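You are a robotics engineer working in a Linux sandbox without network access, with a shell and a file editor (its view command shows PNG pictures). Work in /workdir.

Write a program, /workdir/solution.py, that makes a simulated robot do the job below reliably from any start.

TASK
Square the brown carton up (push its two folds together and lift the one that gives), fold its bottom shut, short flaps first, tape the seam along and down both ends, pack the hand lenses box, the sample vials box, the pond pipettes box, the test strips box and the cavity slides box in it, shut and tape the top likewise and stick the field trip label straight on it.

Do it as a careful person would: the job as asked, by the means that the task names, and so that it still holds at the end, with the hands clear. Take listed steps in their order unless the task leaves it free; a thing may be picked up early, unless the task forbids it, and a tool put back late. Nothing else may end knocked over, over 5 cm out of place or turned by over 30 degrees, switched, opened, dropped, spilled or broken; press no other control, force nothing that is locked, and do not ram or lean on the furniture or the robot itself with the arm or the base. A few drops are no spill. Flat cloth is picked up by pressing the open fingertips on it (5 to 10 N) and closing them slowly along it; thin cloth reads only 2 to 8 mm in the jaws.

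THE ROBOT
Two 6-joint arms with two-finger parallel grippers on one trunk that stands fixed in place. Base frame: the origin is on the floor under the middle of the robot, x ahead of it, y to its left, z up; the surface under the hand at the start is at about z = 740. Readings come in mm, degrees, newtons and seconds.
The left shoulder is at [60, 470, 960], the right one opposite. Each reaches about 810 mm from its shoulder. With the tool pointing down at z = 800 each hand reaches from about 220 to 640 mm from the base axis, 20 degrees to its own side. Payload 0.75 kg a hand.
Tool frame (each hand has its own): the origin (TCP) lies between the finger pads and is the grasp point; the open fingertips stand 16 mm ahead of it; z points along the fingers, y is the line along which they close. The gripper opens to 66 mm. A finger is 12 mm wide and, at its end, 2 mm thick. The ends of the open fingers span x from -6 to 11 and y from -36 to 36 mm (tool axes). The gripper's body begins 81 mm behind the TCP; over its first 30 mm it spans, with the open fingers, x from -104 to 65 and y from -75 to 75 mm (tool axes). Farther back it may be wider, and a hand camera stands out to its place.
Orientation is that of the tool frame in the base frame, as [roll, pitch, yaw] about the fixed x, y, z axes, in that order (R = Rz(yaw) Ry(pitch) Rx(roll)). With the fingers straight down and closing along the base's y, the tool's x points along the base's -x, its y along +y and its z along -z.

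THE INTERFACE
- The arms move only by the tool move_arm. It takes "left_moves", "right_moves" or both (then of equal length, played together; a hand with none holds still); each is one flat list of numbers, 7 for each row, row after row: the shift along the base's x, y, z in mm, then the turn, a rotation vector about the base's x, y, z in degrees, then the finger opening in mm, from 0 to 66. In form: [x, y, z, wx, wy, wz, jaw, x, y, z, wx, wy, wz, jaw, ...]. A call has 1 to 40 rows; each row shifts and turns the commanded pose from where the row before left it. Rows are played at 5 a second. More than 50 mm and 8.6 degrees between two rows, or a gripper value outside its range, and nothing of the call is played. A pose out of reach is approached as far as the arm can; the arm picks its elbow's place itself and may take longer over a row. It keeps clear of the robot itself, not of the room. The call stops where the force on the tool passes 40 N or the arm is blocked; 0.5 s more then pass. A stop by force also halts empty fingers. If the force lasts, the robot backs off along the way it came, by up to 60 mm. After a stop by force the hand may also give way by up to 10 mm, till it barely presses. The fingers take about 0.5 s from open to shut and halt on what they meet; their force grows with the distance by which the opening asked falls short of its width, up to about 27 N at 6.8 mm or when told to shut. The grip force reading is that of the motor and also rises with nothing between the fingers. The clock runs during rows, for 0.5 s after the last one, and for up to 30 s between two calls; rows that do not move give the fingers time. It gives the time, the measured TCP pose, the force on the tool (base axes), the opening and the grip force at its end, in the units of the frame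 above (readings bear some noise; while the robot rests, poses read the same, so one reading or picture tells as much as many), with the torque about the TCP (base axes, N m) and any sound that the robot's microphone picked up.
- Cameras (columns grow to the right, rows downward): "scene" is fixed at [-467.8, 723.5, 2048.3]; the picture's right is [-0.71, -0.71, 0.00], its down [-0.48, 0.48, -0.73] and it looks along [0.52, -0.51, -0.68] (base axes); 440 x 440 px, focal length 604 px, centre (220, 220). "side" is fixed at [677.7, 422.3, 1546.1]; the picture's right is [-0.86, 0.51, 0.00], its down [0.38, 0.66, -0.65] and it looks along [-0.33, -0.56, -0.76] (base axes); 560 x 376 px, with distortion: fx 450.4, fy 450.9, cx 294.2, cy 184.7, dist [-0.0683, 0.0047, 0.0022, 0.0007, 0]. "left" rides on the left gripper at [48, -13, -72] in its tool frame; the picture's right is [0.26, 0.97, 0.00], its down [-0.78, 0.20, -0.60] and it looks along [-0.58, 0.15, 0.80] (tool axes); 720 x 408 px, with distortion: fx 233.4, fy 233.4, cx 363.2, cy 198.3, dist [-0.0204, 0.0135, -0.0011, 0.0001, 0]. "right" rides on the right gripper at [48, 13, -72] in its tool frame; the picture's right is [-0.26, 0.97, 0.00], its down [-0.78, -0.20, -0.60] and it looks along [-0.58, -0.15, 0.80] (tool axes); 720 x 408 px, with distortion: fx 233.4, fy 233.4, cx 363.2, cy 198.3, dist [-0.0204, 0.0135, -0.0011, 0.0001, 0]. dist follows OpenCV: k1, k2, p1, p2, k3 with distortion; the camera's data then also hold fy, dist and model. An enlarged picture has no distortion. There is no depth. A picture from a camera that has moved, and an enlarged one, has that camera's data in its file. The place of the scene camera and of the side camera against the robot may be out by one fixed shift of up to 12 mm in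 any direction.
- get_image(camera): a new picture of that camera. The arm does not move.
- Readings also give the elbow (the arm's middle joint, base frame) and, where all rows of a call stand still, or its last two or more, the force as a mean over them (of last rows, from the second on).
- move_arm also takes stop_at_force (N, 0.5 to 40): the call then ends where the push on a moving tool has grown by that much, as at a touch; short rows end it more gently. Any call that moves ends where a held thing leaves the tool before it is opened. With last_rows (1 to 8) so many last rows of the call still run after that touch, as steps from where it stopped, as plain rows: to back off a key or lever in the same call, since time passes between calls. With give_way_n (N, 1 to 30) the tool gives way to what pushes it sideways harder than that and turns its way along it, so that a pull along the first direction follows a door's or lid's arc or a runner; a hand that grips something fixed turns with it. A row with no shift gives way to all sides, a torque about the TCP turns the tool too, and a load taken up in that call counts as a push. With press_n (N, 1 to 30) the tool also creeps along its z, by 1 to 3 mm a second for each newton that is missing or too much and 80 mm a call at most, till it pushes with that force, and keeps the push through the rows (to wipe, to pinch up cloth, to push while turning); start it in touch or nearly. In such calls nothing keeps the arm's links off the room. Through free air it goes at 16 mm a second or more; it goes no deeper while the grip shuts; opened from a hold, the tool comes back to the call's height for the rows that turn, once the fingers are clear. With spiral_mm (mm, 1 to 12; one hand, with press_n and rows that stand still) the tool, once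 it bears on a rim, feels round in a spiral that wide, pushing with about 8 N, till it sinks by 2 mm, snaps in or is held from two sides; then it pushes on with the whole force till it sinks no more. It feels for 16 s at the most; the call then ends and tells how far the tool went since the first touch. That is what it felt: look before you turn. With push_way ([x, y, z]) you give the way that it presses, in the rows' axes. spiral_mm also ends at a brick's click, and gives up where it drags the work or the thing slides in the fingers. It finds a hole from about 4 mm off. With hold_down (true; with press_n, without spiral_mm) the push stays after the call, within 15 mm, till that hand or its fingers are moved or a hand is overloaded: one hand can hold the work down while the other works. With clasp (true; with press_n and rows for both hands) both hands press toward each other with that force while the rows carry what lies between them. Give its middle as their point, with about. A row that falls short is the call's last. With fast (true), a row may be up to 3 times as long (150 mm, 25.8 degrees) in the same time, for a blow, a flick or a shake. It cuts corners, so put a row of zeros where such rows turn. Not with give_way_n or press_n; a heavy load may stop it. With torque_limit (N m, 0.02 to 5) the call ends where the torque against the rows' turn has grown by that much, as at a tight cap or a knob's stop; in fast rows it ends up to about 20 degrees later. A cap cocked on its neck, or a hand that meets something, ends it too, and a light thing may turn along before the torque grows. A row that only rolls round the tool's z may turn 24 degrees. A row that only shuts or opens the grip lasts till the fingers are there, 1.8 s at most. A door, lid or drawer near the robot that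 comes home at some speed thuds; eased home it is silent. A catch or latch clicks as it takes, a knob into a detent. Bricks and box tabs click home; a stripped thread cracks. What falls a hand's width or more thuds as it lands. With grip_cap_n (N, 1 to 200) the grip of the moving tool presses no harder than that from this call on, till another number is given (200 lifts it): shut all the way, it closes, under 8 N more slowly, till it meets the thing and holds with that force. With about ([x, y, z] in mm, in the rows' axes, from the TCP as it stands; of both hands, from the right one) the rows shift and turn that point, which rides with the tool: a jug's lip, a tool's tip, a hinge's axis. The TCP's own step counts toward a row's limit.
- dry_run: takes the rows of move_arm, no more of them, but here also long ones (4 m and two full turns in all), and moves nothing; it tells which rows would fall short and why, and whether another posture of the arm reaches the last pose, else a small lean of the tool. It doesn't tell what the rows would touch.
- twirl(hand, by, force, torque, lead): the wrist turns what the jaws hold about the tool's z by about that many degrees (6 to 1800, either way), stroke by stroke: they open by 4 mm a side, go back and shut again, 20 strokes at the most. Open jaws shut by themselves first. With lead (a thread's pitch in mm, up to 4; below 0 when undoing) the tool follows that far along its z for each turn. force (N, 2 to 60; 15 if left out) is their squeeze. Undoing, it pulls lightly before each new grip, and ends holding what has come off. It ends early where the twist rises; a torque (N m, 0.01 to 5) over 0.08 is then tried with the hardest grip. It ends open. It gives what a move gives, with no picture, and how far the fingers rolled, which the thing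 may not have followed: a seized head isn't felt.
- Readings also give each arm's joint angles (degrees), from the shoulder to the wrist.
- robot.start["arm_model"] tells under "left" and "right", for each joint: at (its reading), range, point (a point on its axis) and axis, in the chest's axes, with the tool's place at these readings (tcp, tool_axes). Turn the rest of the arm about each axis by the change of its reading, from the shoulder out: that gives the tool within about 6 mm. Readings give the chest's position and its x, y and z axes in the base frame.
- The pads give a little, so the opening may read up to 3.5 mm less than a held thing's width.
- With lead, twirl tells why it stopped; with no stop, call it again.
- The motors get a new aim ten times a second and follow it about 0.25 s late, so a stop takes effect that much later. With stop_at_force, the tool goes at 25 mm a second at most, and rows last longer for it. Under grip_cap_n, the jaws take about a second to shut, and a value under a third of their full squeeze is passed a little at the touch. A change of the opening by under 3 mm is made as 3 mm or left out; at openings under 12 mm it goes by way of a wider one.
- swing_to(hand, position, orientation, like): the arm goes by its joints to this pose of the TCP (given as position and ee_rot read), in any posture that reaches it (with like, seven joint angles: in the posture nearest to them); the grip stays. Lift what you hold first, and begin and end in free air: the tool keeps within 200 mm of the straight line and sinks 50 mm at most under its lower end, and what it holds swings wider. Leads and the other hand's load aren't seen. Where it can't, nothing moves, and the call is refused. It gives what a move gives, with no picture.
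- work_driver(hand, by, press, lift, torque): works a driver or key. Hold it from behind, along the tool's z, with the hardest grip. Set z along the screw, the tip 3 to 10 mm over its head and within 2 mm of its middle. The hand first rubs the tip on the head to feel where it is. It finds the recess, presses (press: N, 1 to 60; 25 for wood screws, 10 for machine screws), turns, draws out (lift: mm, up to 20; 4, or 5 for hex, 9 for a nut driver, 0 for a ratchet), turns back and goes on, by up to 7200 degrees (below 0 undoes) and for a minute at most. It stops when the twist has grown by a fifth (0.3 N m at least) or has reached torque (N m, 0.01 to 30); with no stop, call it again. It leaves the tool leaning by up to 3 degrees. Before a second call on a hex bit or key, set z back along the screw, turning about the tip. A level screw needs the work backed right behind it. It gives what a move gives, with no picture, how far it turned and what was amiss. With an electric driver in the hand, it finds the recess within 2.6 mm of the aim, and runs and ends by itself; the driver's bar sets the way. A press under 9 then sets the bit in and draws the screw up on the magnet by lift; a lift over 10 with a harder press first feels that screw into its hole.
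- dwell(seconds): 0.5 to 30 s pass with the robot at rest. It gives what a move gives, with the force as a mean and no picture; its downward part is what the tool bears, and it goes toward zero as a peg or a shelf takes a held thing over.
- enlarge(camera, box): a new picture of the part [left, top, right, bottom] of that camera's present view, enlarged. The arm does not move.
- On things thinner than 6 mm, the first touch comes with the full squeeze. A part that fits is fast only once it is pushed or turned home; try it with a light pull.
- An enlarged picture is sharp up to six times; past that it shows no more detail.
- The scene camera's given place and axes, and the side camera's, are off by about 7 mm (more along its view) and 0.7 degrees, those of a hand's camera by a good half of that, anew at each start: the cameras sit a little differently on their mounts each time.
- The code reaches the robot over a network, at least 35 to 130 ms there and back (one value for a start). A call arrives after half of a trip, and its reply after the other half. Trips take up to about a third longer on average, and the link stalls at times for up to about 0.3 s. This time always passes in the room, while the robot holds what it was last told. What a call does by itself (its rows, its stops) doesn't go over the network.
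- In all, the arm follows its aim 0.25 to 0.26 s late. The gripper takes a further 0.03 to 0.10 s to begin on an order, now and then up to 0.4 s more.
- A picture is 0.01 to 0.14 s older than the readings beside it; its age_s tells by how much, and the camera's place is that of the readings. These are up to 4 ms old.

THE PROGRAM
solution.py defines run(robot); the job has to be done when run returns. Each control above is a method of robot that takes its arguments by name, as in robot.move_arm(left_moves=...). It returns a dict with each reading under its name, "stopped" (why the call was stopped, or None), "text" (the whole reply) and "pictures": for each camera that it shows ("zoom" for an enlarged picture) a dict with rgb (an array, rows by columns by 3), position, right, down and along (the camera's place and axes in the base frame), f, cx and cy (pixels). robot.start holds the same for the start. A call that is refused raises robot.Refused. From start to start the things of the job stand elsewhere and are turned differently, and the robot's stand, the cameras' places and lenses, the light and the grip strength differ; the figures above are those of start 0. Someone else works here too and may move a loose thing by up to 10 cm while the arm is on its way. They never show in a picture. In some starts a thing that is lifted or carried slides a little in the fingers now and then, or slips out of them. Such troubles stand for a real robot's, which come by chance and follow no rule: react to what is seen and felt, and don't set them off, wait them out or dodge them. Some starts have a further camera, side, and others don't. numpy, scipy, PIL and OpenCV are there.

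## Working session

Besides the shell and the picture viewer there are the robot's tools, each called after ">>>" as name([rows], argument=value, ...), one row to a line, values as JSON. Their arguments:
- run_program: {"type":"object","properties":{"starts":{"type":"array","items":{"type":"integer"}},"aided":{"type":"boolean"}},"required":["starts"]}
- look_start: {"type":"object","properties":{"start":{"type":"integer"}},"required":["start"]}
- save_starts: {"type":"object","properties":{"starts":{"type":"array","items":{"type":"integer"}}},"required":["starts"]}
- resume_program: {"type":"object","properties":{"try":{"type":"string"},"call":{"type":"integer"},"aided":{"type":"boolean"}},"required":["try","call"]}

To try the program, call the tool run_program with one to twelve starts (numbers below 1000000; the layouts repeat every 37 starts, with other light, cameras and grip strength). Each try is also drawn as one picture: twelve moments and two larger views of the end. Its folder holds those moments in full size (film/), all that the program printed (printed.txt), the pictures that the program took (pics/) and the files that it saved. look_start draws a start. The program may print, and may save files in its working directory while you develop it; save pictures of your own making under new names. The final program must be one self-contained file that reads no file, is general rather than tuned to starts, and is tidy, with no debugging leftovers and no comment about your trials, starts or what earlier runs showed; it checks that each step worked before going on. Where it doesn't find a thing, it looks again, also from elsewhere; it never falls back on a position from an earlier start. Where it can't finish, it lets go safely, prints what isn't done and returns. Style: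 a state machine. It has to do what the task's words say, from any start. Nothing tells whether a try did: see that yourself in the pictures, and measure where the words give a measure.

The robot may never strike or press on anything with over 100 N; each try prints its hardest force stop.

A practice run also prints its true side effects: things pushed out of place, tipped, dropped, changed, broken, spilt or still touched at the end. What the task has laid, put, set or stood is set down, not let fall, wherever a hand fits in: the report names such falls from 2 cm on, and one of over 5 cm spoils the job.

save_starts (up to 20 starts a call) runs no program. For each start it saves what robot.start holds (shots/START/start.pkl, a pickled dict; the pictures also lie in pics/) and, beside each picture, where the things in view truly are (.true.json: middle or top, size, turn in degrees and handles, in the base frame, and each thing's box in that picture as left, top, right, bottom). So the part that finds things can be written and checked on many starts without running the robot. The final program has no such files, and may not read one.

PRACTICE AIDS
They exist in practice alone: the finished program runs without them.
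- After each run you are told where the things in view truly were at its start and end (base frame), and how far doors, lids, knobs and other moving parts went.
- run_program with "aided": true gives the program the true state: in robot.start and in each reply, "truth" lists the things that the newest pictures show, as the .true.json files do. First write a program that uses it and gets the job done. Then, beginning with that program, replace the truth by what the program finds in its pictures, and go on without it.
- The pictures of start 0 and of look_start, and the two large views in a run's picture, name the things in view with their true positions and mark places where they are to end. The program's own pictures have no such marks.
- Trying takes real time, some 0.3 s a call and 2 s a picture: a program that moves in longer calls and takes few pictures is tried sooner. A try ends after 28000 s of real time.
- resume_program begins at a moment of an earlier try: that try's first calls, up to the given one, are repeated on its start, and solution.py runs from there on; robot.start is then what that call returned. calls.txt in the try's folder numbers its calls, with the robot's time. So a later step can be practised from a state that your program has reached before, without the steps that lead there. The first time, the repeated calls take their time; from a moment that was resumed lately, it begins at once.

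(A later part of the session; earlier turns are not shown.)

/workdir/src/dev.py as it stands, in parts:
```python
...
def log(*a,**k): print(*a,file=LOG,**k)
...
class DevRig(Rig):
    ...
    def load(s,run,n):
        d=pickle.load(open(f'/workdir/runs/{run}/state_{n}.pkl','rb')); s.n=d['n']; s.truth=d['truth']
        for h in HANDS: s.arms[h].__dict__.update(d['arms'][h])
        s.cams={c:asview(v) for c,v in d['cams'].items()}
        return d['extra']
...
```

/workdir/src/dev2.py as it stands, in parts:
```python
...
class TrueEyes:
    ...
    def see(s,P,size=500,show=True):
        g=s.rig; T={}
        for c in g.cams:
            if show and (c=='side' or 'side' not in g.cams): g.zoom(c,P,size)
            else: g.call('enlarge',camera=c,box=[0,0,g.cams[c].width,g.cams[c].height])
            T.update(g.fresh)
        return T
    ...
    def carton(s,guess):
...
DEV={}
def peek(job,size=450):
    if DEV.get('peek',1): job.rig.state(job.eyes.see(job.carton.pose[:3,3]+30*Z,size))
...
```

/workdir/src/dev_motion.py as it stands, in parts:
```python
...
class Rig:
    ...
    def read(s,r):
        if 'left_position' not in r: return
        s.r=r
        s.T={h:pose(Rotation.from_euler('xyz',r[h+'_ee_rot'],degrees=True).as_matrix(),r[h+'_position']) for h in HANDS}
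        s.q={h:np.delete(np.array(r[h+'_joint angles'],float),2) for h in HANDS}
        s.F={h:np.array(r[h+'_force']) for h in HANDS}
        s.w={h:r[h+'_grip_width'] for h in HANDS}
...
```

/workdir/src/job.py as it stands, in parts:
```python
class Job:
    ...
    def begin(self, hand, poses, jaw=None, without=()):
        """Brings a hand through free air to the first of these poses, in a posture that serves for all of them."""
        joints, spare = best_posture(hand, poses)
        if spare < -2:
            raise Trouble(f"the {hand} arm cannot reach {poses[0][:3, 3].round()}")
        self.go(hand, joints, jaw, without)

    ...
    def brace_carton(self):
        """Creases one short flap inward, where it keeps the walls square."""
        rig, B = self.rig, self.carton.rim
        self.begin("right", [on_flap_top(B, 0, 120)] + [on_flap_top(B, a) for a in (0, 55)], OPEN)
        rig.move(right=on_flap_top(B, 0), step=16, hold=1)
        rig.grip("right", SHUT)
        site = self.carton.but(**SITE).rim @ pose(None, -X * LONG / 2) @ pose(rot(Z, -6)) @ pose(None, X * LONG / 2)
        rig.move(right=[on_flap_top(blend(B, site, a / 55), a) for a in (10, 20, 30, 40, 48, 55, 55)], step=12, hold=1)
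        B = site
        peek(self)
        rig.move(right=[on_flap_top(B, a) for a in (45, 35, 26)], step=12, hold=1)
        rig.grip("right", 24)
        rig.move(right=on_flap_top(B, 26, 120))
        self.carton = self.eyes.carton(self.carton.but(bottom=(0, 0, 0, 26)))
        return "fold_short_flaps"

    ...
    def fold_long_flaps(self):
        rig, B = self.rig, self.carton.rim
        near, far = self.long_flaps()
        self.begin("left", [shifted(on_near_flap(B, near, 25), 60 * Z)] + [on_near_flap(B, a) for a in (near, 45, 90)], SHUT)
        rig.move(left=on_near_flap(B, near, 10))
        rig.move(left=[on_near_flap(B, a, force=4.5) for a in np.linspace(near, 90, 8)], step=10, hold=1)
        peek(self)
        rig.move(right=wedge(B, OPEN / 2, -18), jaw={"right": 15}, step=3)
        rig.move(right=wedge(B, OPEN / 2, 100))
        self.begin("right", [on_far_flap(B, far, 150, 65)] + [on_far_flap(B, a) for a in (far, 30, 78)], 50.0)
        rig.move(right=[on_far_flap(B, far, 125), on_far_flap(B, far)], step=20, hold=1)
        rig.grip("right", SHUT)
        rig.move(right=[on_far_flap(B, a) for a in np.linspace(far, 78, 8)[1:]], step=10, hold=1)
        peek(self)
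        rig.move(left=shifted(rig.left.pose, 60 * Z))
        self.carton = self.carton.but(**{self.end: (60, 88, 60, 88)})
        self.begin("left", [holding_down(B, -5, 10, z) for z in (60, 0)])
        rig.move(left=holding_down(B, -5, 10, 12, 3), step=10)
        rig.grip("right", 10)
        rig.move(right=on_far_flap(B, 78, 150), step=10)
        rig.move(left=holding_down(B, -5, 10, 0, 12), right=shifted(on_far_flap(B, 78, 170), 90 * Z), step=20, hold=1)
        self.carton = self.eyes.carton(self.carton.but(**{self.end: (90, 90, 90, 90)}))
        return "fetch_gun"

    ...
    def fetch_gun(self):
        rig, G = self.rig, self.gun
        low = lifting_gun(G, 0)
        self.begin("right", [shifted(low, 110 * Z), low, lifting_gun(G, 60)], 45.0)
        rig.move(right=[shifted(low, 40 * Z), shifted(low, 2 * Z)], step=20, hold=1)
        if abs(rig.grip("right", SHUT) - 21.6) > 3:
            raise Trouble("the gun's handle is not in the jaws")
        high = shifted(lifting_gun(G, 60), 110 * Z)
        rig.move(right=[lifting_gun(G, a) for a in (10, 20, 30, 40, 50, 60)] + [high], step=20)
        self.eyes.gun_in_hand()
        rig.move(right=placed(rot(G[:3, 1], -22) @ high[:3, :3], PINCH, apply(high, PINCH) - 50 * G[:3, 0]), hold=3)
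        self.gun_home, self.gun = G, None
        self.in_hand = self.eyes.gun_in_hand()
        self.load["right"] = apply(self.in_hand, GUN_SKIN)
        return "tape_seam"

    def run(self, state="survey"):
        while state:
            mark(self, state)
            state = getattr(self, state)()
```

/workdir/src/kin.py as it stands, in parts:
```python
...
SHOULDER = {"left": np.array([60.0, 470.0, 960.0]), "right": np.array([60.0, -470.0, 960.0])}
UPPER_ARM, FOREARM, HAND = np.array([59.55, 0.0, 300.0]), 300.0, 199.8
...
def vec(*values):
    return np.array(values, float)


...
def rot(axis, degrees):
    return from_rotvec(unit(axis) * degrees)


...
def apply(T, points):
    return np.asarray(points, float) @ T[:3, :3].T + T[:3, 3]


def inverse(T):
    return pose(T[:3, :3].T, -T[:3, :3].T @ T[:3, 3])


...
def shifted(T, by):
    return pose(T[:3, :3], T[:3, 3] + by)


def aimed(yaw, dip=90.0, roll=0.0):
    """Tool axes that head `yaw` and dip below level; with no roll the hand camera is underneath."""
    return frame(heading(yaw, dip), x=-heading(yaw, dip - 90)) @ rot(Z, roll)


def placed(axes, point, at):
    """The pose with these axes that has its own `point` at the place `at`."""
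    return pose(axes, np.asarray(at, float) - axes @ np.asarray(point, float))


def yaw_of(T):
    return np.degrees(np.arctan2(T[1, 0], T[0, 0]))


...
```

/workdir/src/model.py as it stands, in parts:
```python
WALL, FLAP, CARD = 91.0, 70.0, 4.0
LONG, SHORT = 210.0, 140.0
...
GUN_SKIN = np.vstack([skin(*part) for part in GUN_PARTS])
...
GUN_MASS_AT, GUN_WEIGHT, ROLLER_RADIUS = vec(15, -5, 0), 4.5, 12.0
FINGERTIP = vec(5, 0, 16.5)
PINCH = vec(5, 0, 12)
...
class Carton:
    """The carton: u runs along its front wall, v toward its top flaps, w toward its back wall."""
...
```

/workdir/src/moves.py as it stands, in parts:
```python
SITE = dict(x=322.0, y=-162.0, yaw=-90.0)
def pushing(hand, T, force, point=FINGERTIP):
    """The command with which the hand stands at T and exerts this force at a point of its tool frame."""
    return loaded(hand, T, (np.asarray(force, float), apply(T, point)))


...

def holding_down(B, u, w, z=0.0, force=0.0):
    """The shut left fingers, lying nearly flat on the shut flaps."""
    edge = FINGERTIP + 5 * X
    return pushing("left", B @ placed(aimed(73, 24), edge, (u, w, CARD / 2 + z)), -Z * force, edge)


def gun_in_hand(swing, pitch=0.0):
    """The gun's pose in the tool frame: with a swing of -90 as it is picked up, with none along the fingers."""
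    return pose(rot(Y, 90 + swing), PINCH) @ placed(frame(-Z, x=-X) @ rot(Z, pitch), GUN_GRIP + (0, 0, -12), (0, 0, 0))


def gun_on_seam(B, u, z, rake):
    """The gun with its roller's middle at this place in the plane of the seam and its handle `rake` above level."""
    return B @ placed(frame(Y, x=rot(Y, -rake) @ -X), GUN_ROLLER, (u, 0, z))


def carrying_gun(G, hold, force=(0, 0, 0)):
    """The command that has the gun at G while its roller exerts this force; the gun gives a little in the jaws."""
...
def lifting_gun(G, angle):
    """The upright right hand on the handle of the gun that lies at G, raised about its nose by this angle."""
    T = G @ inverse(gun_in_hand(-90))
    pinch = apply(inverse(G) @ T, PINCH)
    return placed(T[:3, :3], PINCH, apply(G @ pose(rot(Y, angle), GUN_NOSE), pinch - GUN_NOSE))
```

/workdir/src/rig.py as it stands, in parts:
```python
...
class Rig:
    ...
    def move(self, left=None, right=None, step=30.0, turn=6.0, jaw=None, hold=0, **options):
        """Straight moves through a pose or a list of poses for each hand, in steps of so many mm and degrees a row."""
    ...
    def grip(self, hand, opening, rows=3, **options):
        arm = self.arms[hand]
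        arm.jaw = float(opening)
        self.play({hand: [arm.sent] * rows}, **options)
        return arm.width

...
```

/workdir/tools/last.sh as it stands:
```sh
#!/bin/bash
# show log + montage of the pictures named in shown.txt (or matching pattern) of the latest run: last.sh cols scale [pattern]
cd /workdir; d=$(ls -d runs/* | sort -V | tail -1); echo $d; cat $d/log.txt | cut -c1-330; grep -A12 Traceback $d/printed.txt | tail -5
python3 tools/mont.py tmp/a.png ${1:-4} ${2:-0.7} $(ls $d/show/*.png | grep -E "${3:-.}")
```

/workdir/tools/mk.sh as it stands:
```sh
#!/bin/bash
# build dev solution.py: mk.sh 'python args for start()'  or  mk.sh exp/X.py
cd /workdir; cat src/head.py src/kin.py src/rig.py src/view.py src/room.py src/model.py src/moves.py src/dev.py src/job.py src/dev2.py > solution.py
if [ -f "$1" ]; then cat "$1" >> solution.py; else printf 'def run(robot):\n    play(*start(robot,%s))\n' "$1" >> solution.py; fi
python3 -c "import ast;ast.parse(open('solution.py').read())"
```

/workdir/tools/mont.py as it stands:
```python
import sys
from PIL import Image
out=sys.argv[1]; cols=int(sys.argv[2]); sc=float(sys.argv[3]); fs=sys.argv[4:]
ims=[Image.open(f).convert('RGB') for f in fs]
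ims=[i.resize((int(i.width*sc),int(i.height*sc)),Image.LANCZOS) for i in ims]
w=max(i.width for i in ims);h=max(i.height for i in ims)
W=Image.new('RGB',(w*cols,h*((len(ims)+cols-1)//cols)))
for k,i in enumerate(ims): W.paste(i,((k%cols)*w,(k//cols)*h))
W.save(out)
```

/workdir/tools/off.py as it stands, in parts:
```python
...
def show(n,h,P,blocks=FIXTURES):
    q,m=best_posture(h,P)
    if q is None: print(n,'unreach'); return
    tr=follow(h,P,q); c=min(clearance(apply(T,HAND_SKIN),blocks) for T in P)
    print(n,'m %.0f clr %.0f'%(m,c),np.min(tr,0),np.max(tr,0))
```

```bash
cd /workdir; tools/last.sh 4 0.7
```

```text
runs/064_start8
== brace_carton 73
   TRUTH {'brown carton': ([257.0, -159.0, 858.0], -87.0, 89)} Bb=0 Bw=98 Fb=-6 Ft=1 Lb=52 Lt=0 Lw=82 Rb=-0
   TRUTH {'brown carton': ([250.0, -155.0, 858.0], -89.0, 90)} Bb=0 Bt=1 Bw=97 Fb=-2 Lb=24 Lt=0 Lw=83 Rb=-0
   CARTON bottom up [ 321.3 -162.   -89.3] open 83.4 res [0.5 0.5 1. ] dz -0.4
== fold_short_flaps 84
SAVED 84
90 t138 l p[320.4 -78.5 935. ] e[5.7 3.9 0.1] F[-6. 12.  4.] w30.2 r p[ 350.3 -202.9  955.7] e[ 5.4 -4.9  1.5] F[-3. -7.  5.] w66.1 
   TRUTH {'brown carton': ([249.0, -154.0, 858.0], -88.0, 90)} Bb=0 Bw=93 Fb=-2 Lb=65 Lt=0 Lw=87 Rb=37 Rw=87
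93 t141 l p[318.2 -91.1 908.2] e[-1.3 -1.5  3.9] F[-6.  7.  3.] w30.0 r p[ 349.3 -183.4  912. ] e[1.4 1.3 0.8] F[2. 0. 7.] w66.1 
   TRUTH {'brown carton': ([248.0, -155.0, 858.0], -88.0, 90)} Bb=0 Bw=92 Fb=-2 Lb=103 Lt=0 Lw=88 Rb=99 Rw=88
96 t144 r p[ 350.7 -161.1  894.8] e[3.7 1.7 6.2] F[ 0. -2. 14.] w66.1 
tip [ -0.7  21.6 -24.6]
   TRUTH {'brown carton': ([249.0, -153.0, 858.0], -88.0, 90)} Bb=-0 Bt=1 Bw=93 Fb=-2 Lb=103 Lw=87 Rb=111 Rw=87
99 t146 l p[ 319.7  -57.5 1018.3] e[-0.3  1.1 -3.5] F[ 7. -9. -1.] w30.0 
   TRUTH {'brown carton': ([249.0, -153.0, 858.0], -88.0, 90)} Bb=-0 Bt=1 Bw=93 Fb=-2 Lb=95 Lw=87 Rb=111 Rw=87
   CARTON bottom up [ 321.1 -153.5  -87.9] open 87.2 res [0.7 0.6 1. ] dz -0.5
== fold_long_flaps 101
SAVED 101
102 t150 l p[ 207.1  -94.8 1028. ] e[-1.4  1.1 -4.9] F[ 1. -1. -5.] w0.0 
103 t151 l p[222.4 -93.9 970.8] e[-1.   1.5 -2.5] F[ 0. -1.  4.] w0.0 
104 t155 l p[277.6 -99.7 918.3] e[-16.1  -9.2   9.5] F[-1. -4.  8.] w0.0 
   TRUTH {'brown carton': ([252.0, -153.0, 858.0], -88.0, 90)} Bb=1 Bt=3 Bw=93 Fb=88 Lb=95 Lw=87 Rb=111 Rw=87
107 t157 r p[ 348.1 -151.8  898.9] e[ 0.1  0.7 -2.4] F[-7. -7. -1.] w14.6 
108 t159 r p[ 345.6 -150.7 1015.4] e[-2.3  1.7 -4. ] F[ 2.  1. -4.] w14.6 
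109 t164 r p[ 399.3 -317.   966.7] e[-0.2  1.  -1.8] F[-2.  1.  2.] w50.4 
110 t166 r p[ 396.8 -250.2  953. ] e[-0.2  1.8 -2.5] F[ 4. -1. -0.] w50.4 
111 t167 r p[ 397.7 -250.6  953.3] e[ 0.7  1.3 -2.2] F[-0.  0.  2.] w2.5 
112 t171 r p[ 348.9 -254.2  916.3] e[ 2.3 -0.4  1.6] F[ 3. -1.  8.] w2.2 
   TRUTH {'brown carton': ([249.0, -152.0, 858.0], -90.0, 90)} Bb=76 Bw=93 Fb=90 Lb=90 Lw=87 Rb=90 Rt=-0 Rw=87
115 t172 l p[283.3 -94.9 972.5] e[-0.6  2.1 -4.3] F[ 0. -1. -6.] w0.0 
116 t178 l p[ 318.5 -143.8  979.4] e[-1.8  1.5 -2.4] F[-2. 18. -0.] w0.0 
117 t180 l p[ 327.8 -142.3  932.9] e[8.1 2.1 6. ] F[ 2. -2.  6.] w0.0 
118 t181 r p[ 347.5 -254.1  919.2] e[ 1.  -0.3  4.5] F[-3. -2. 13.] w8.4 
119 t183 r p[ 347.8 -318.9  911.8] e[-1.1  0.9 -2.9] F[-5.  2.  4.] w10.4 
120 t185 l p[ 324.7 -142.9  925.6] e[ 6.7 -2.  31.3] F[-0.  2. 19.] w0.0 r p[ 349.1 -338.9 1006.2] e[-0.6  0.8  1.5] F[ 1.  1. -5.] w10.4 
   TRUTH {'brown carton': ([236.0, -165.0, 856.0], -87.0, 89)} Bb=82 Bt=-2 Bw=93 Fb=79 Lb=89 Lw=87 Rb=90 Rw=87
   CARTON bottom up [ 307.5 -164.8  -87.2] open 87.2 res [0.9 1.1 2.5] dz -1.4
== fetch_gun 122
SAVED 122
```

View /workdir/tmp/a.png

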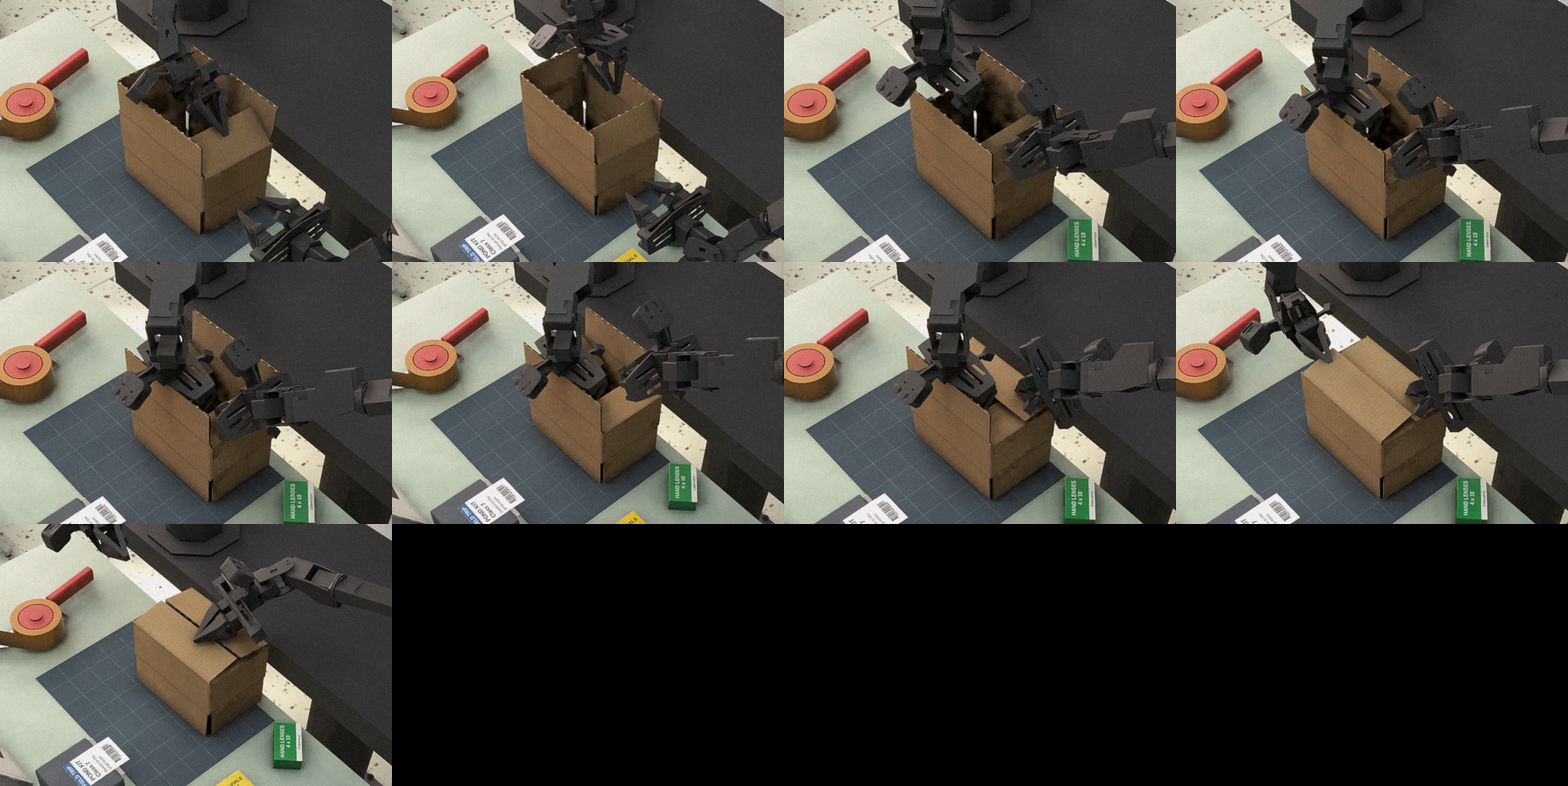

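```bash
cd /workdir; cat exp/gun.py; cat exp/e36.py exp/e37.py; cut -c1-220 runs/049_start8/log.txt | tail -20
```

```text
GRIP=vec(-98,-18,0); ROLLER=vec(142,-51,1); PIVOT=vec(5,0,12)
def in_hand(swing):
    """gun pose in the tool frame; swing 0 = along the tool, 90 = as picked up"""
    R=frame(-Z,x=-X); return pose(rot(Y,90-swing),PIVOT)@pose(None,-PIVOT)@pose(R,-R@GRIP)
def true_gun(g):
    for c in ('scene','side'):
        g.call('enlarge',camera=c,box=[0,0,440,376])
        if 'red tape gun' in g.fresh: break
    else: log('gun unseen'); return
    t=g.fresh['red tape gun']; I=inverse(g.right.pose); c=apply(I,t['centre']); h=apply(I,t['handles'][0]); d=c-h
    s=np.degrees(np.arctan2(-d[0],d[2])); p=np.degrees(np.arcsin(d[1]/np.linalg.norm(d)))-10.4
    R=in_hand(s)[:3,:3]; log('   gun c',c,'swing %.1f pitch %.1f'%(s,p),'roller',apply(g.right.pose@pose(R@rot(Z,p),c),ROLLER)); return pose(R@rot(Z,p),c)
def gun_at(B,u,z,a,w=0):
    gx=vec(-np.cos(np.radians(a)),0,-np.sin(np.radians(a)))
    return B@held(frame(Y,x=gx),ROLLER,(u,w,z))
def carry(G,H,F=(0,0,0)):
    return loaded('right',G@inverse(H),(4.5*Z,apply(G,(15,-5,0))),(np.array(F,float),apply(G,ROLLER)))
def pick_gun(g,G):
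    T=G@inverse(in_hand(90))
    g.sweep(right=up('right',shifted(T,150*Z)),jaw={'right':45}); g.move(right=[shifted(T,40*Z),shifted(T,2*Z)],step=20,hold=1); g.grip('right',0)
    def arc(a): return pose(T[:3,:3],apply(G@pose(rot(Y,a),(154,0,-29)),GRIP-(154,0,-29)))
    g.move(right=[arc(a) for a in (10,20,30,40,50,60)]+[shifted(arc(60),110*Z)],step=20)
def run(robot):
    g=DevRig(robot); H=g.load('048_start8',154)['H']; B=pose(rot(Z,-89),(343,-122,0))
    def go(u,z,a,F=(0,0,0),see=True,**k):
        g.move(right=carry(gun_at(B,u,z,a),H,F),**{'step':5,'hold':1,**k}); true_gun(g)
    go(-135,855,77)
    for k,p in enumerate((20,30,38,46,54,62)):
        go(-120+p,855+5*k,77)
    go(-70,900,77); g.zoom('side',vec(346,-20,880),200)
    go(-100,930,70); g.zoom('side',vec(346,-20,880),200)
def run(robot):
    g=DevRig(robot); H=g.load('048_start8',154)['H']; B=pose(rot(Z,-89),(343,-122,0)); g.quiet=True
    H=pose(in_hand(-8.3)[:3,:3]@rot(Z,-1),(6,15.5,120))
    def flat(z,u=20,w=12,F=0):
        T=B@held(aimed((0,0,0),75,27,180)[:3,:3],(0,0,15.5),(u,w,906+z)); return loaded('left',T,(-Z*F,T[:3,3]))
    def go(u,z,a=45,F=(0,0,0),**k):
        g.move(right=carry(gun_at(B,u,z,a),H,F),**{'step':6,'hold':1,**k}); log(u,z,end=''); true_gun(g)
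    go(-140,940,60,step=20); go(-95,932,step=20)
    for k,z in enumerate((923,920,917,914,911,908)):
        go(-90+5*k,z); g.zoom('side',vec(343,-50,915),120)
    g.move(left=[flat(15),flat(15,5,-48),flat(0,5,-48,12)],step=15,hold=1)
    for u,z in ((-50,912),(-30,912),(-28,915),(-8,915),(-6,918),(14,918),(16,921),(36,921),(38,930),(66,930),(68,906),(95,906)): go(u,z)
    g.zoom('side',vec(343,-120,905),260)
155 t223 r p[ 328.2  -14.9 1127.7] e[-0.2 -1.  -8.4] F[ -8. -15. -14.] w21.6 
156 t225 r p[ 336.5  -32.5 1122.3] e[-4.9  7.  -9.8] F[11. 21.  6.] w21.6 
   TRUTH {'brown carton': ([270.0, -120.0, 858.0], -89.0, 90), 'red tape gun': ([346.0, 14.0, 1011.0], 92.0, 90)} Bb=90 Bw=93 Fb=88 Lb=90 Lw=87 Rb=90 Rw=87
   gun centre in tool [  7.   21.5 118.9] d [13.8 20.6 91.5] swing -8.6 model [  8.5  18.  115.6] roller [345.8  -5.4 861.4]
159 t227 r p[ 336.2  -55.3 1150.8] e[ -4.8   6.8 -10.1] F[10. 19.  6.] w21.6 
   TRUTH {'brown carton': ([270.0, -120.0, 858.0], -89.0, 90), 'red tape gun': ([346.0, 0.0, 1043.0], 92.0, 90)} Bb=90 Bw=93 Fb=88 Lb=90 Lw=87 Rb=90 Rw=87
   gun centre in tool [  6.6  20.8 119.6] d [13.7 19.3 91.9] swing -8.5 model [  8.3  18.  115.6] roller [345.4  -6.5 892.3]
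162 t229 r p[ 335.4  -74.4 1160. ] e[-1.3  4.7 -7.5] F[10. 15.  6.] w21.6 
163 t231 r p[ 328.6 -118.7 1148.5] e[-3.3  5.2 -6.2] F[ 8. 13.  2.] w22.1  heard=rip
   TRUTH {'brown carton': ([270.0, -121.0, 858.0], -89.0, 90), 'red tape gun': ([335.0, -40.0, 1057.0], 94.0, 91)} Bb=90 Bw=93 Fb=88 Lb=90 Lw=87 Rb=90 Rw=87
   gun centre in tool [  6.   23.4 118.4] d [13.5 22.7 91.1] swing -8.4 model [  8.3  18.  115.6] roller [331.3 -14.6 908.3]
166 t234 r p[ 333.3 -204.7 1134.7] e[0.2 0.7 1.2] F[6. 4. 4.] w21.6  heard=rip
   TRUTH {'brown carton': ([271.0, -121.0, 858.0], -89.0, 90), 'red tape gun': ([342.0, -113.0, 1056.0], 91.0, 90)} Bb=90 Bw=93 Fb=90 Lb=90 Lw=87 Rb=90 Rw=87
   gun centre in tool [  6.3  19.8 119.3] d [13.6 19.7 92.4] swing -8.4 model [  8.1  18.  115.6] roller [341.  -61.  914.3]
SAVED 168
```

```bash
cd /workdir; cat tools/off.py
python3 - <<'E'
exec(open('/workdir/tools/off.py').read())
for st in ('bottom up','upright'):
    B=Carton(st,**SITE).rim
    for roll in (90,-90):
        for hd in (73,68):
            P=[B@placed(aimed(hd,27,roll),FINGERTIP,(u,w,z)) for u,w,z in ((0,12,60),(0,12,2),(0,-48,2))]
            show(f'{st} {roll} {hd}','left',P)
    for sw in (5,9,15):
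        H=gun_in_hand(sw)
        P=[carrying_gun(gun_on_seam(B,u,z,r),H,f) for u,z,r,f in ((-150,40,83,(0,0,0)),(-121,-48,84,7*X),(-121,-4,78,7*X),(-102,14,65,-7*Z),(0,14,50,-7*Z),(102,14,35,-7*Z),(121,-4,25,-7*X),(121,-50,25,-7*X),(121,-52,58,-7*X))]
        show(f'{st} gun {sw}','right',P)
E
```

```text
import os
_c=os.getcwd(); os.chdir('/tmp')
for _f in ['head','kin','rig','room','model']: exec(compile(open(f'/workdir/src/{_f}.py').read(),f'/workdir/src/{_f}.py','exec'))
os.chdir(_c)
np.set_printoptions(precision=0,suppress=True,linewidth=200)
def show(n,h,P,blocks=FIXTURES):
    q,m=best_posture(h,P)
    if q is None: print(n,'unreach'); return
    tr=follow(h,P,q); c=min(clearance(apply(T,HAND_SKIN),blocks) for T in P)
    print(n,'m %.0f clr %.0f'%(m,c),np.min(tr,0),np.max(tr,0))Traceback (most recent call last):
  File "<stdin>", line 3, in <module>
NameError: name 'SITE' is not defined. Did you mean: 'SIDE'?
```

```bash
cd /workdir; sed -i "s/'room','model'\]/'room','model','moves']/" tools/off.py
python3 - <<'E'
exec(open('/workdir/tools/off.py').read())
for st in ('bottom up','upright'):
    B=Carton(st,**SITE).rim
    for roll in (90,-90):
        for hd in (73,68):
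            P=[B@placed(aimed(hd,27,roll),FINGERTIP,(u,w,z)) for u,w,z in ((0,12,60),(0,12,2),(0,-48,2))]
            show(f'{st} {roll} {hd}','left',P)
    for sw in (5,9,15):
        H=gun_in_hand(sw)
        P=[carrying_gun(gun_on_seam(B,u,z,r),H,f) for u,z,r,f in ((-150,40,83,(0,0,0)),(-121,-48,84,-7*Y),(-121,-4,78,-7*Y),(-102,14,65,-7*Z),(0,14,50,-7*Z),(102,14,35,-7*Z),(121,-4,25,7*Y),(121,-50,25,7*Y),(121,-52,58,7*Y))]
        show(f'{st} gun {sw}','right',P)
E
```

```text
bottom up 90 73 m 6 clr 54 [ 81.  59.  32. -65.  63. -12.] [ 87.  61.  43. -61.  67.   2.]
bottom up 90 68 m 14 clr 54 [ 81.  52.  44. -68.  56.  -9.] [ 87.  56.  52. -62.  60.   4.]
bottom up -90 73 m -10 clr 54 [ 81.  55.  40. -67.  61. 172.] [ 87.  58.  49. -62.  66. 185.]
bottom up -90 68 m -11 clr 54 [ 80.  50.  49. -69.  54. 173.] [ 86.  53.  57. -64.  59. 186.]
bottom up gun 5 unreach
bottom up gun 9 unreach
bottom up gun 15 unreach
upright 90 73 m 3 clr -13 [ 81.  62.  39. -68.  60.  -2.] [ 87.  67.  44. -65.  64.   9.]
upright 90 68 m 7 clr -14 [ 81.  57.  49. -72.  53.   1.] [ 87.  63.  53. -68.  58.  12.]
upright -90 73 m -3 clr -11 [  81.   59.   45.  -70.   58. -178.] [  87.   64.   50.  -67.   63. -168.]
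upright -90 68 m -1 clr -10 [  80.   54.   54.  -74.   52. -176.] [  86.   60.   58.  -69.   57. -165.]
upright gun 5 m -8 clr 101 [-39. -21.  18.  -6.  67. -66.] [ 62.  40. 131.  53. 112.  62.]
upright gun 9 m 3 clr 97 [-41. -23.  29. -10.  63. -67.] [ 63.  34. 133.  55. 105.  63.]
upright gun 15 m 12 clr 91 [-43. -27.  38. -15.  56. -70.] [ 66.  29. 137.  58.  98.  65.]
```

```bash
cd /workdir; python3 - <<'E'
exec(open('/workdir/tools/off.py').read())
for st in ('bottom up','upright'):
  B=Carton(st,**SITE).rim
  for sw in (9,15,22):
    H=gun_in_hand(sw); out=[]
    for u,z,r,f in ((-140,20,70,(0,0,0)),(-140,-20,80,(0,0,0)),(-121,-48,84,-7*Y),(-121,-25,80,-7*Y),(-121,-4,72,-7*Y),(-102,14,60,-7*Z),(0,14,50,-7*Z),(102,14,35,-7*Z),(121,-4,25,7*Y),(121,-50,25,7*Y),(121,-52,58,7*Y)):
        T=carrying_gun(gun_on_seam(B,u,z,r),H,f); w=T[:3,3]-T[:3,2]*HAND-SHOULDER['right']; out.append(np.linalg.norm(w))
    print(st,sw,np.array(out))
print(gun_in_hand(9).round(2)); G=gun_on_seam(Carton('upright',**SITE).rim,0,14,50); print((G@inverse(gun_in_hand(9))).round(2).tolist())
E
```

```text
bottom up 9 [548. 580. 595. 586. 555. 471. 388. 352. 322. 306. 342.]
bottom up 15 [538. 570. 585. 576. 544. 460. 374. 335. 304. 288. 325.]
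bottom up 22 [526. 559. 572. 563. 532. 446. 357. 316. 283. 266. 306.]
upright 9 [503. 541. 559. 547. 511. 422. 334. 306. 301. 295. 293.]
upright 15 [492. 531. 549. 536. 500. 410. 318. 288. 282. 277. 274.]
upright 22 [480. 519. 536. 524. 487. 396. 300. 266. 260. 254. 252.]
[[ 0.  0. -1.  5.]
 [ 0.  1.  0. 18.]
 [ 1.  0.  0. 91.]
 [ 0.  0.  0.  1.]]
[[-0.99, -0.0, 0.16, 312.06], [0.1, 0.77, 0.63, -286.26], [-0.12, 0.64, -0.76, 1047.42], [0.0, 0.0, 0.0, 1.0]]
```

```bash
cd /workdir; python3 - <<'E'
p='src/moves.py'; s=open(p).read()
a=s.index('def holding_down'); b=s.index('def gun_in_hand')
s=s[:a]+'''def holding_down(B, w, z=0.0, force=(0, 0, 0)):
    """The shut left fingers on the shut flaps: lying flat across the seam, or steeper beside it."""
    axes = aimed(70, 27, 90) if w > 0 else aimed(55, 45, 90)
    return pushing("left", B @ placed(axes, FINGERTIP, (-5, w, CARD / 2 + 1 + z)), B[:3, :3] @ force)


'''+s[b:]
open(p,'w').write(s)
p='src/job.py'; s=open(p).read()
s=s.replace('''[holding_down(B, -5, 10, z) for z in (60, 0)]''','''[holding_down(B, 12, z) for z in (60, 0)]''')
s=s.replace('''holding_down(B, -5, 10, 12, 3)''','''holding_down(B, 12, 12, -4 * Z)''')
s=s.replace('''holding_down(B, -5, 10, 0, 12)''','''holding_down(B, 12, 0, -12 * Z)''')
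s=s.replace('''    def run(self, state''','''    def tape_seam(self):
        rig, B, H = self.rig, self.carton.rim, self.in_hand
        end, top = LONG / 2 + CARD + ROLLER_RADIUS, CARD / 2 + ROLLER_RADIUS

        def gun(u, z, rake, push=0.0, way=0.0):
            """The roller at (u, z), pushing toward the right turned down by `way` degrees."""
            return carrying_gun(gun_on_seam(B, u, z, rake), H, B[:3, :3] @ rot(Y, way) @ X * push)

        def roll(*stops, step=8):
            rig.move(right=[gun(*stop) for stop in stops], step=step, turn=4, hold=1)
            log(stops[-1], end=""); self.eyes.gun_in_hand(B)

        P = DEV.get("push", 6)
        rig.quiet = False
        self.begin("right", [gun(-end - 25, 50, 62), gun(-end, -45, 83), gun(0, top, 50), gun(end, -50, 25)], without=["carton"])
        roll((-end - 22, 10, 70), (-end - 18, -30, 80), (-end - 10, -46, 83), step=15)
        rig.move(left=holding_down(B, 12, 0, vec(-2, 0, -20)))
        roll((-end, -46, 83, P), step=3)
        roll((-end, -25, 80, P))
        roll((-end, -5, 74, P))
        roll((-end + 4, 5, 70, P, 35), (-end + 12, 12, 66, P, 60), (-end + 22, top, 62, P, 90), step=5)
        roll((-55, top, 56, P + 2, 90))
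        peek(self)
        rig.move(left=[holding_down(B, 12, 0, -3 * Z), holding_down(B, 12, 20), holding_down(B, -45, 20), holding_down(B, -45, 0, -18 * Z)], step=12, hold=1)
        roll((0, top, 48, P + 2, 90), (end - 22, top, 34, P + 2, 90), step=12)
        roll((end - 12, 12, 30, P, 120), (end - 4, 5, 27, P, 145), (end, -5, 25, P, 180), step=5)
        roll((end, -25, 25, P, 180))
        roll((end, -50, 25, P, 180))
        peek(self)
        roll((end, -52, 45, P, 180))
        roll((end, -54, 60, P, 180))
        roll((end + 30, -50, 60), (end + 60, 20, 70), step=15)
        rig.move(left=[holding_down(B, -45, 0, -3 * Z), holding_down(B, -45, 60)])
        peek(self, 330)
        return "put_gun_back"

    def put_gun_back(self):
        rig, G = self.rig, self.gun_home

        def lowering(angle, lift=0.0):
            T = lifting_gun(G, angle)
            tilt = rot(G[:3, 1], -angle * 0.5)
            return placed(tilt @ T[:3, :3], PINCH, apply(T, PINCH) + Z * lift)

        self.begin("right", [lowering(62, 70), lowering(62), lowering(0)])
        self.eyes.gun_in_hand()
        rig.move(right=[lowering(a, 4) for a in (62, 50, 40, 30, 20, 10, 0)], step=16, hold=1)
        rig.grip("right", 45)
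        rig.move(right=lowering(0, 110))
        self.gun, self.load["right"] = G, np.zeros((0, 3))
        log(self.eyes.see(G[:3, 3]).get("red tape gun"), G[:3, 3], yaw_of(G))
        return "turn_upright" if self.end == "bottom" else "stick_label"

    def run(self, state''')
open(p,'w').write(s)
E
tools/mk.sh "'064_start8',101"
```

```text
(no output)
```

>>> resume_program(try="064_start8", call=101, aided=true)

```text
start 8: the program ran to its end; ended at 205 s after 34 calls; force stops 0; side effects: pond box back bottom is still touched; pond gun is still touched; pond box is still touched; pond box front bottom is still touched; picture: runs/065_start8/film.png
truly, at the start (base frame, mm): brown carton middle [390.0, -133.0, 743.0], turned -90.0 degrees; hand lenses box middle [283.0, 62.0, 756.0], turned -134.0 degrees; brown carton inside top [350.0, -133.0, 815.0], turned -90.0 degrees; sample vials box middle [438.0, 75.0, 757.0], turned 179.0 degrees; pond pipettes box middle [421.0, 240.0, 754.0], turned -88.0 degrees; test strips box middle [286.0, 250.0, 753.0], turned -109.0 degrees; cavity slides box middle [590.0, 115.0, 751.0], turned 120.0 degrees; field trip label middle [598.0, -108.0, 815.0], turned -90.0 degrees; brown carton back wall middle [390.0, -273.0, 752.0], turned to 178.0 degrees (shut 90.0, open 0.0); brown carton back top flap middle [471.0, -273.0, 752.0], turned to 0.0 degrees (shut 90.0, open 0.0); brown carton front top flap middle [471.0, -133.0, 743.0], turned to 0.0 degrees (shut 90.0, open 0.0); brown carton left wall middle [390.0, -98.0, 750.0], turned to 2.0 degrees (shut 90.0, open 0.0); brown carton back bottom flap middle [309.0, -273.0, 752.0], turned to 0.0 degrees (shut 90.0, open 0.0); brown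 carton left top flap middle [467.0, -98.0, 750.0], turned to 0.0 degrees (shut 90.0, open 0.0); brown carton front bottom flap middle [309.0, -133.0, 743.0], turned to 0.0 degrees (shut 90.0, open 0.0); brown carton left bottom flap middle [313.0, -98.0, 750.0], turned to 0.0 degrees (shut 90.0, open 0.0)
truly, at the end (base frame, mm): brown carton middle [244.0, -152.0, 858.0], turned -90.0 degrees; hand lenses box middle [283.0, 62.0, 756.0], turned -134.0 degrees; brown carton inside top [316.0, -152.0, 897.0], turned -90.0 degrees; sample vials box middle [438.0, 75.0, 757.0], turned 179.0 degrees; pond pipettes box middle [421.0, 240.0, 754.0], turned -88.0 degrees; test strips box middle [286.0, 250.0, 753.0], turned -109.0 degrees; cavity slides box middle [590.0, 115.0, 751.0], turned 120.0 degrees; field trip label middle [598.0, -108.0, 815.0], turned -90.0 degrees; brown carton back bottom flap middle [352.0, -159.0, 903.0], turned to 90.3 degrees (shut 90.0, open 0.0); brown carton front bottom flap middle [279.0, -152.0, 904.0], turned to 89.1 degrees (shut 90.0, open 0.0); brown carton left bottom flap middle [315.0, -84.0, 900.0], turned to 90.0 degrees (shut 90.0, open 0.0); brown carton right bottom flap middle [317.0, -227.0, 900.0], turned to 90.0 degrees (shut 90.0, open 0.0); brown carton back wall middle [387.0, -159.0, 858.0], turned to 92.6 degrees (shut 90.0, open 0.0); brown carton left wall middle [316.0, -49.0, 858.0], turned to 87.4 degrees (shut 90.0, open 0.0); red tape gun middle [309.0, 8.0, 1000.0], turned 126.0 degrees; brown carton right wall middle [315.0, -262.0, 858.0], turned to 87.4 degrees (shut 90.0, open 0.0)
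truly, parts that move: brown carton back wall turns from 90 (shut) to 0 (open) degrees: 178 at the start, 90.1 to 178 on the way, 92.6 at the end; brown carton back top flap turns from 90 (shut) to 0 (open) degrees: 0 at the start, -2.1 to 3.3 on the way, -2.1 at the end; brown carton front top flap turns from 90 (shut) to 0 (open) degrees: 0 at the start, -0.6 to 1.5 on the way, -0.6 at the end; brown carton left wall turns from 90 (shut) to 0 (open) degrees: 2 at the start, 2 to 89.9 on the way, 87.4 at the end; brown carton back bottom flap turns from 90 (shut) to 0 (open) degrees: 0 at the start, -0.2 to 90.3 on the way, 90.3 at the end; brown carton left top flap turns from 90 (shut) to 0 (open) degrees: 0 at the start, 0 to 0 on the way, 0 at the end; brown carton front bottom flap turns from 90 (shut) to 0 (open) degrees: 0 at the start, -6.4 to 90 on the way, 89.1 at the end; brown carton left bottom flap turns from 90 (shut) to 0 (open) degrees: 0 at the start, -0.5 to 103.3 on the way, 90 at the end
```

```bash
cd /workdir; tools/last.sh 4 0.7 | tail -n +14
```

```text
131 t204 r p[ 309.2  -21.  1092.8] e[ 0.9  0.1 -7.6] F[ -9. -15. -13.] w21.6 
(-131.0, -46, 83)   gun pivot [ 5.1  0.6 16.8] swing 3.7 pitch -1.4 w 21.6 roller [-127.7  -18.3  -50.1] carton [244.0, -152.0, 858.0]
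133 t205 l p[ 319.3 -145.9  913. ] e[ 7.7 -7.2 44.8] F[  3. -12.  18.] w0.0 
TROUBLE the right arm cannot reach [ 309.  -29. 1095.]
   TRUTH {'brown carton': ([244.0, -152.0, 858.0], -90.0, 90), 'red tape gun': ([309.0, 8.0, 1000.0], 126.0, 95)} Bb=90 Bw=93 Fb=89 Lb=90 Lw=87 Rb=90 Rw=87
```

```bash
cd /workdir; cut -c1-250 runs/065_start8/log.txt | head -24
```

```text
== fold_long_flaps 101
   TRUTH {'brown carton': ([252.0, -153.0, 858.0], -88.0, 90)} Bb=1 Bt=3 Bw=93 Fb=88 Lb=95 Lw=87 Rb=111 Rw=87
   TRUTH {'brown carton': ([250.0, -152.0, 858.0], -90.0, 90)} Bb=76 Bw=93 Fb=90 Lb=90 Lw=87 Rb=90 Rt=-0 Rw=87
   TRUTH {'brown carton': ([243.0, -152.0, 858.0], -90.0, 90)} Bb=90 Bt=-2 Bw=93 Fb=89 Lb=90 Lw=87 Rb=90 Rw=87
   CARTON bottom up [ 315.1 -155.5  -90.3] open 87.4 res [1.  0.5 1. ] dz -0.6
== fetch_gun 122
SAVED 122
   gun pivot [ 4.1  0.2 15.6] swing -30.6 pitch -0.5 w 21.6 roller [ 619.3 -540.3  867.8] carton [244.0, -152.0, 858.0]
   gun pivot [ 5.7  0.3 14.4] swing -1.4 pitch -0.0 w 21.6 roller [ 545.3 -551.6  852.2] carton [244.0, -152.0, 858.0]
== tape_seam 129
SAVED 129
130 t202 r p[ 305.3  -88.3 1172.7] e[-1.8  2.5 -9.6] F[ -6.  -8. -12.] w21.6 
131 t204 r p[ 309.2  -21.  1092.8] e[ 0.9  0.1 -7.6] F[ -9. -15. -13.] w21.6 
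(-131.0, -46, 83)   gun pivot [ 5.1  0.6 16.8] swing 3.7 pitch -1.4 w 21.6 roller [-127.7  -18.3  -50.1] carton [244.0, -152.0, 858.0]
133 t205 l p[ 319.3 -145.9  913. ] e[ 7.7 -7.2 44.8] F[  3. -12.  18.] w0.0 
TROUBLE the right arm cannot reach [ 309.  -29. 1095.]
   TRUTH {'brown carton': ([244.0, -152.0, 858.0], -90.0, 90), 'red tape gun': ([309.0, 8.0, 1000.0], 126.0, 95)} Bb=90 Bw=93 Fb=89 Lb=90 Lw=87 Rb=90 Rw=87
```

View /workdir/tmp/a.png

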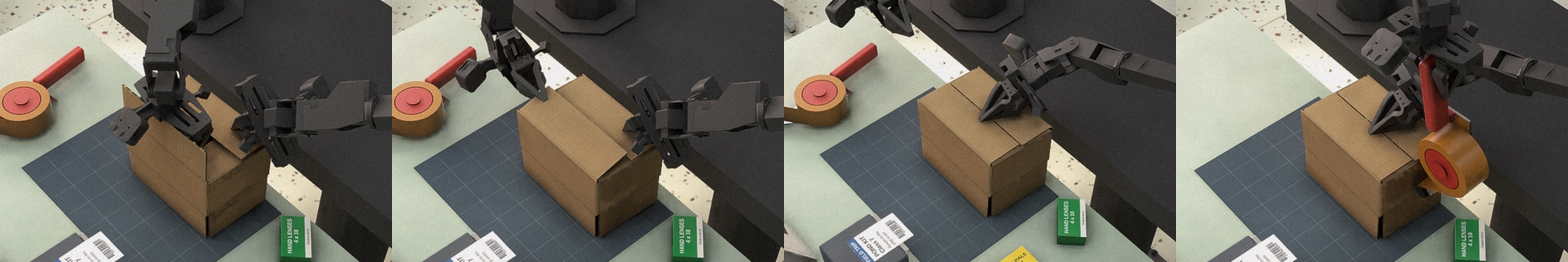

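```bash
cd /workdir; python3 - <<'E'
p='src/job.py'; s=open(p).read()
a=s.index('        self.eyes.gun_in_hand()\n        rig.move(right=placed(rot(G[:3, 1], -22)'); b=s.index('        self.load["right"] = apply(self.in_hand, GUN_SKIN)')
s=s[:a]+'''        self.gun_home, self.gun = G, None
        pinch = apply(high, PINCH) - 60 * G[:3, 0]

        def tilted(angle):
            return placed(rot(G[:3, 1], -angle) @ high[:3, :3], PINCH, pinch)

        for tilt in (32, 38, 44, 50):
            rig.move(right=tilted(tilt), turn=3, hold=3)
            self.in_hand = self.eyes.gun_in_hand()
            if swing_of(self.in_hand) > 11:
                break
        rig.move(right=tilted(swing_of(self.in_hand)), turn=3)
'''+s[b:]
s=s.replace('''        rig, B, H = self.rig, self.carton.rim, self.in_hand
''','''        rig, B = self.rig, self.carton.rim
''')
s=s.replace("gun_on_seam(B, u, z, rake), H, B","gun_on_seam(B, u, z, rake), self.in_hand, B")
a=s.index('        self.begin("right", [gun(-end - 25, 50, 62)'); b=s.index('        rig.move(left=holding_down(B, 12, 0, vec(-2')
s=s[:a]+'''        aside = 25 * B[:3, 1]
        rig.move(right=[shifted(gun(190, 55, 62), aside), shifted(gun(0, 70, 55), aside), shifted(gun(-90, 60, 55), aside),
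                        gun(-end - 25, 25, 64), gun(-end - 22, -20, 78)], step=24, turn=4, hold=1)
        self.in_hand = self.eyes.gun_in_hand(B)
        roll((-end - 8, -46, 83), step=10)
'''+s[b:]
s=s.replace("roll((-55, top, 56, P + 2, 90))","roll((-62, top, 60, P + 2, 90))")
open(p,'w').write(s)
p='src/moves.py'; s=open(p).read()
s=s.replace('''def gun_on_seam(''','''def swing_of(hold):
    return np.degrees(np.arctan2(hold[0, 0], hold[2, 0]))


def gun_on_seam(''')
open(p,'w').write(s)
E
tools/mk.sh "'065_start8',122"
```

```text
(no output)
```

>>> resume_program(try="065_start8", call=122, aided=true)

```text
start 8: the program ran to its end; ended at 265 s after 57 calls; force stops 0; side effects: pond box front bottom is still touched; picture: runs/066_start8/film.png
truly, at the start (base frame, mm): brown carton middle [390.0, -133.0, 743.0], turned -90.0 degrees; hand lenses box middle [283.0, 62.0, 756.0], turned -134.0 degrees; brown carton inside top [350.0, -133.0, 815.0], turned -90.0 degrees; sample vials box middle [438.0, 75.0, 757.0], turned 179.0 degrees; pond pipettes box middle [421.0, 240.0, 754.0], turned -88.0 degrees; test strips box middle [286.0, 250.0, 753.0], turned -109.0 degrees; cavity slides box middle [590.0, 115.0, 751.0], turned 120.0 degrees; field trip label middle [598.0, -108.0, 815.0], turned -90.0 degrees; brown carton back wall middle [390.0, -273.0, 752.0], turned to 178.0 degrees (shut 90.0, open 0.0); brown carton back top flap middle [471.0, -273.0, 752.0], turned to 0.0 degrees (shut 90.0, open 0.0); brown carton front top flap middle [471.0, -133.0, 743.0], turned to 0.0 degrees (shut 90.0, open 0.0); brown carton left wall middle [390.0, -98.0, 750.0], turned to 2.0 degrees (shut 90.0, open 0.0); brown carton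 back bottom flap middle [309.0, -273.0, 752.0], turned to 0.0 degrees (shut 90.0, open 0.0); brown carton left top flap middle [467.0, -98.0, 750.0], turned to 0.0 degrees (shut 90.0, open 0.0); brown carton front bottom flap middle [309.0, -133.0, 743.0], turned to 0.0 degrees (shut 90.0, open 0.0); brown carton left bottom flap middle [313.0, -98.0, 750.0], turned to 0.0 degrees (shut 90.0, open 0.0)
truly, at the end (base frame, mm): brown carton middle [227.0, -148.0, 927.0], turned -92.0 degrees; hand lenses box middle [283.0, 62.0, 756.0], turned -134.0 degrees; brown carton inside top [308.0, -154.0, 943.0], turned -92.0 degrees; sample vials box middle [438.0, 75.0, 757.0], turned 179.0 degrees; pond pipettes box middle [421.0, 240.0, 754.0], turned -88.0 degrees; test strips box middle [286.0, 250.0, 753.0], turned -109.0 degrees; cavity slides box middle [590.0, 115.0, 751.0], turned 120.0 degrees; field trip label middle [598.0, -108.0, 815.0], turned -90.0 degrees; brown carton front bottom flap middle [275.0, -156.0, 959.0], turned to 90.0 degrees (shut 90.0, open 0.0); brown carton left bottom flap middle [309.0, -88.0, 959.0], turned to 89.7 degrees (shut 90.0, open 0.0); brown carton back bottom flap middle [344.0, -161.0, 937.0], turned to 89.9 degrees (shut 90.0, open 0.0); brown carton right bottom flap middle [307.0, -227.0, 931.0], turned to 89.7 degrees (shut 90.0, open 0.0); brown carton left wall middle [300.0, -45.0, 926.0], turned to 87.4 degrees (shut 90.0, open 0.0); brown carton front top flap middle [203.0, -132.0, 851.0], turned to -1.4 degrees (shut 90.0, open 0.0); brown carton back wall middle [364.0, -151.0, 884.0], turned to 92.6 degrees (shut 90.0, open 0.0); brown carton right wall middle [292.0, -254.0, 885.0], turned to 87.4 degrees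 (shut 90.0, open 0.0)
truly, parts that move: brown carton back wall turns from 90 (shut) to 0 (open) degrees: 178 at the start, 92.2 to 178 on the way, 92.6 at the end; brown carton back top flap turns from 90 (shut) to 0 (open) degrees: 0 at the start, -2.1 to 3.3 on the way, -2.1 at the end; brown carton front top flap turns from 90 (shut) to 0 (open) degrees: 0 at the start, -2.4 to 0 on the way, -1.4 at the end; brown carton left wall turns from 90 (shut) to 0 (open) degrees: 2 at the start, 2 to 87.8 on the way, 87.4 at the end; brown carton back bottom flap turns from 90 (shut) to 0 (open) degrees: 0 at the start, -0.2 to 90.3 on the way, 89.9 at the end; brown carton left top flap turns from 90 (shut) to 0 (open) degrees: 0 at the start, 0 to 0 on the way, 0 at the end; brown carton front bottom flap turns from 90 (shut) to 0 (open) degrees: 0 at the start, -1.5 to 90.1 on the way, 90 at the end; brown carton left bottom flap turns from 90 (shut) to 0 (open) degrees: 0 at the start, 0 to 95.4 on the way, 89.7 at the end
```

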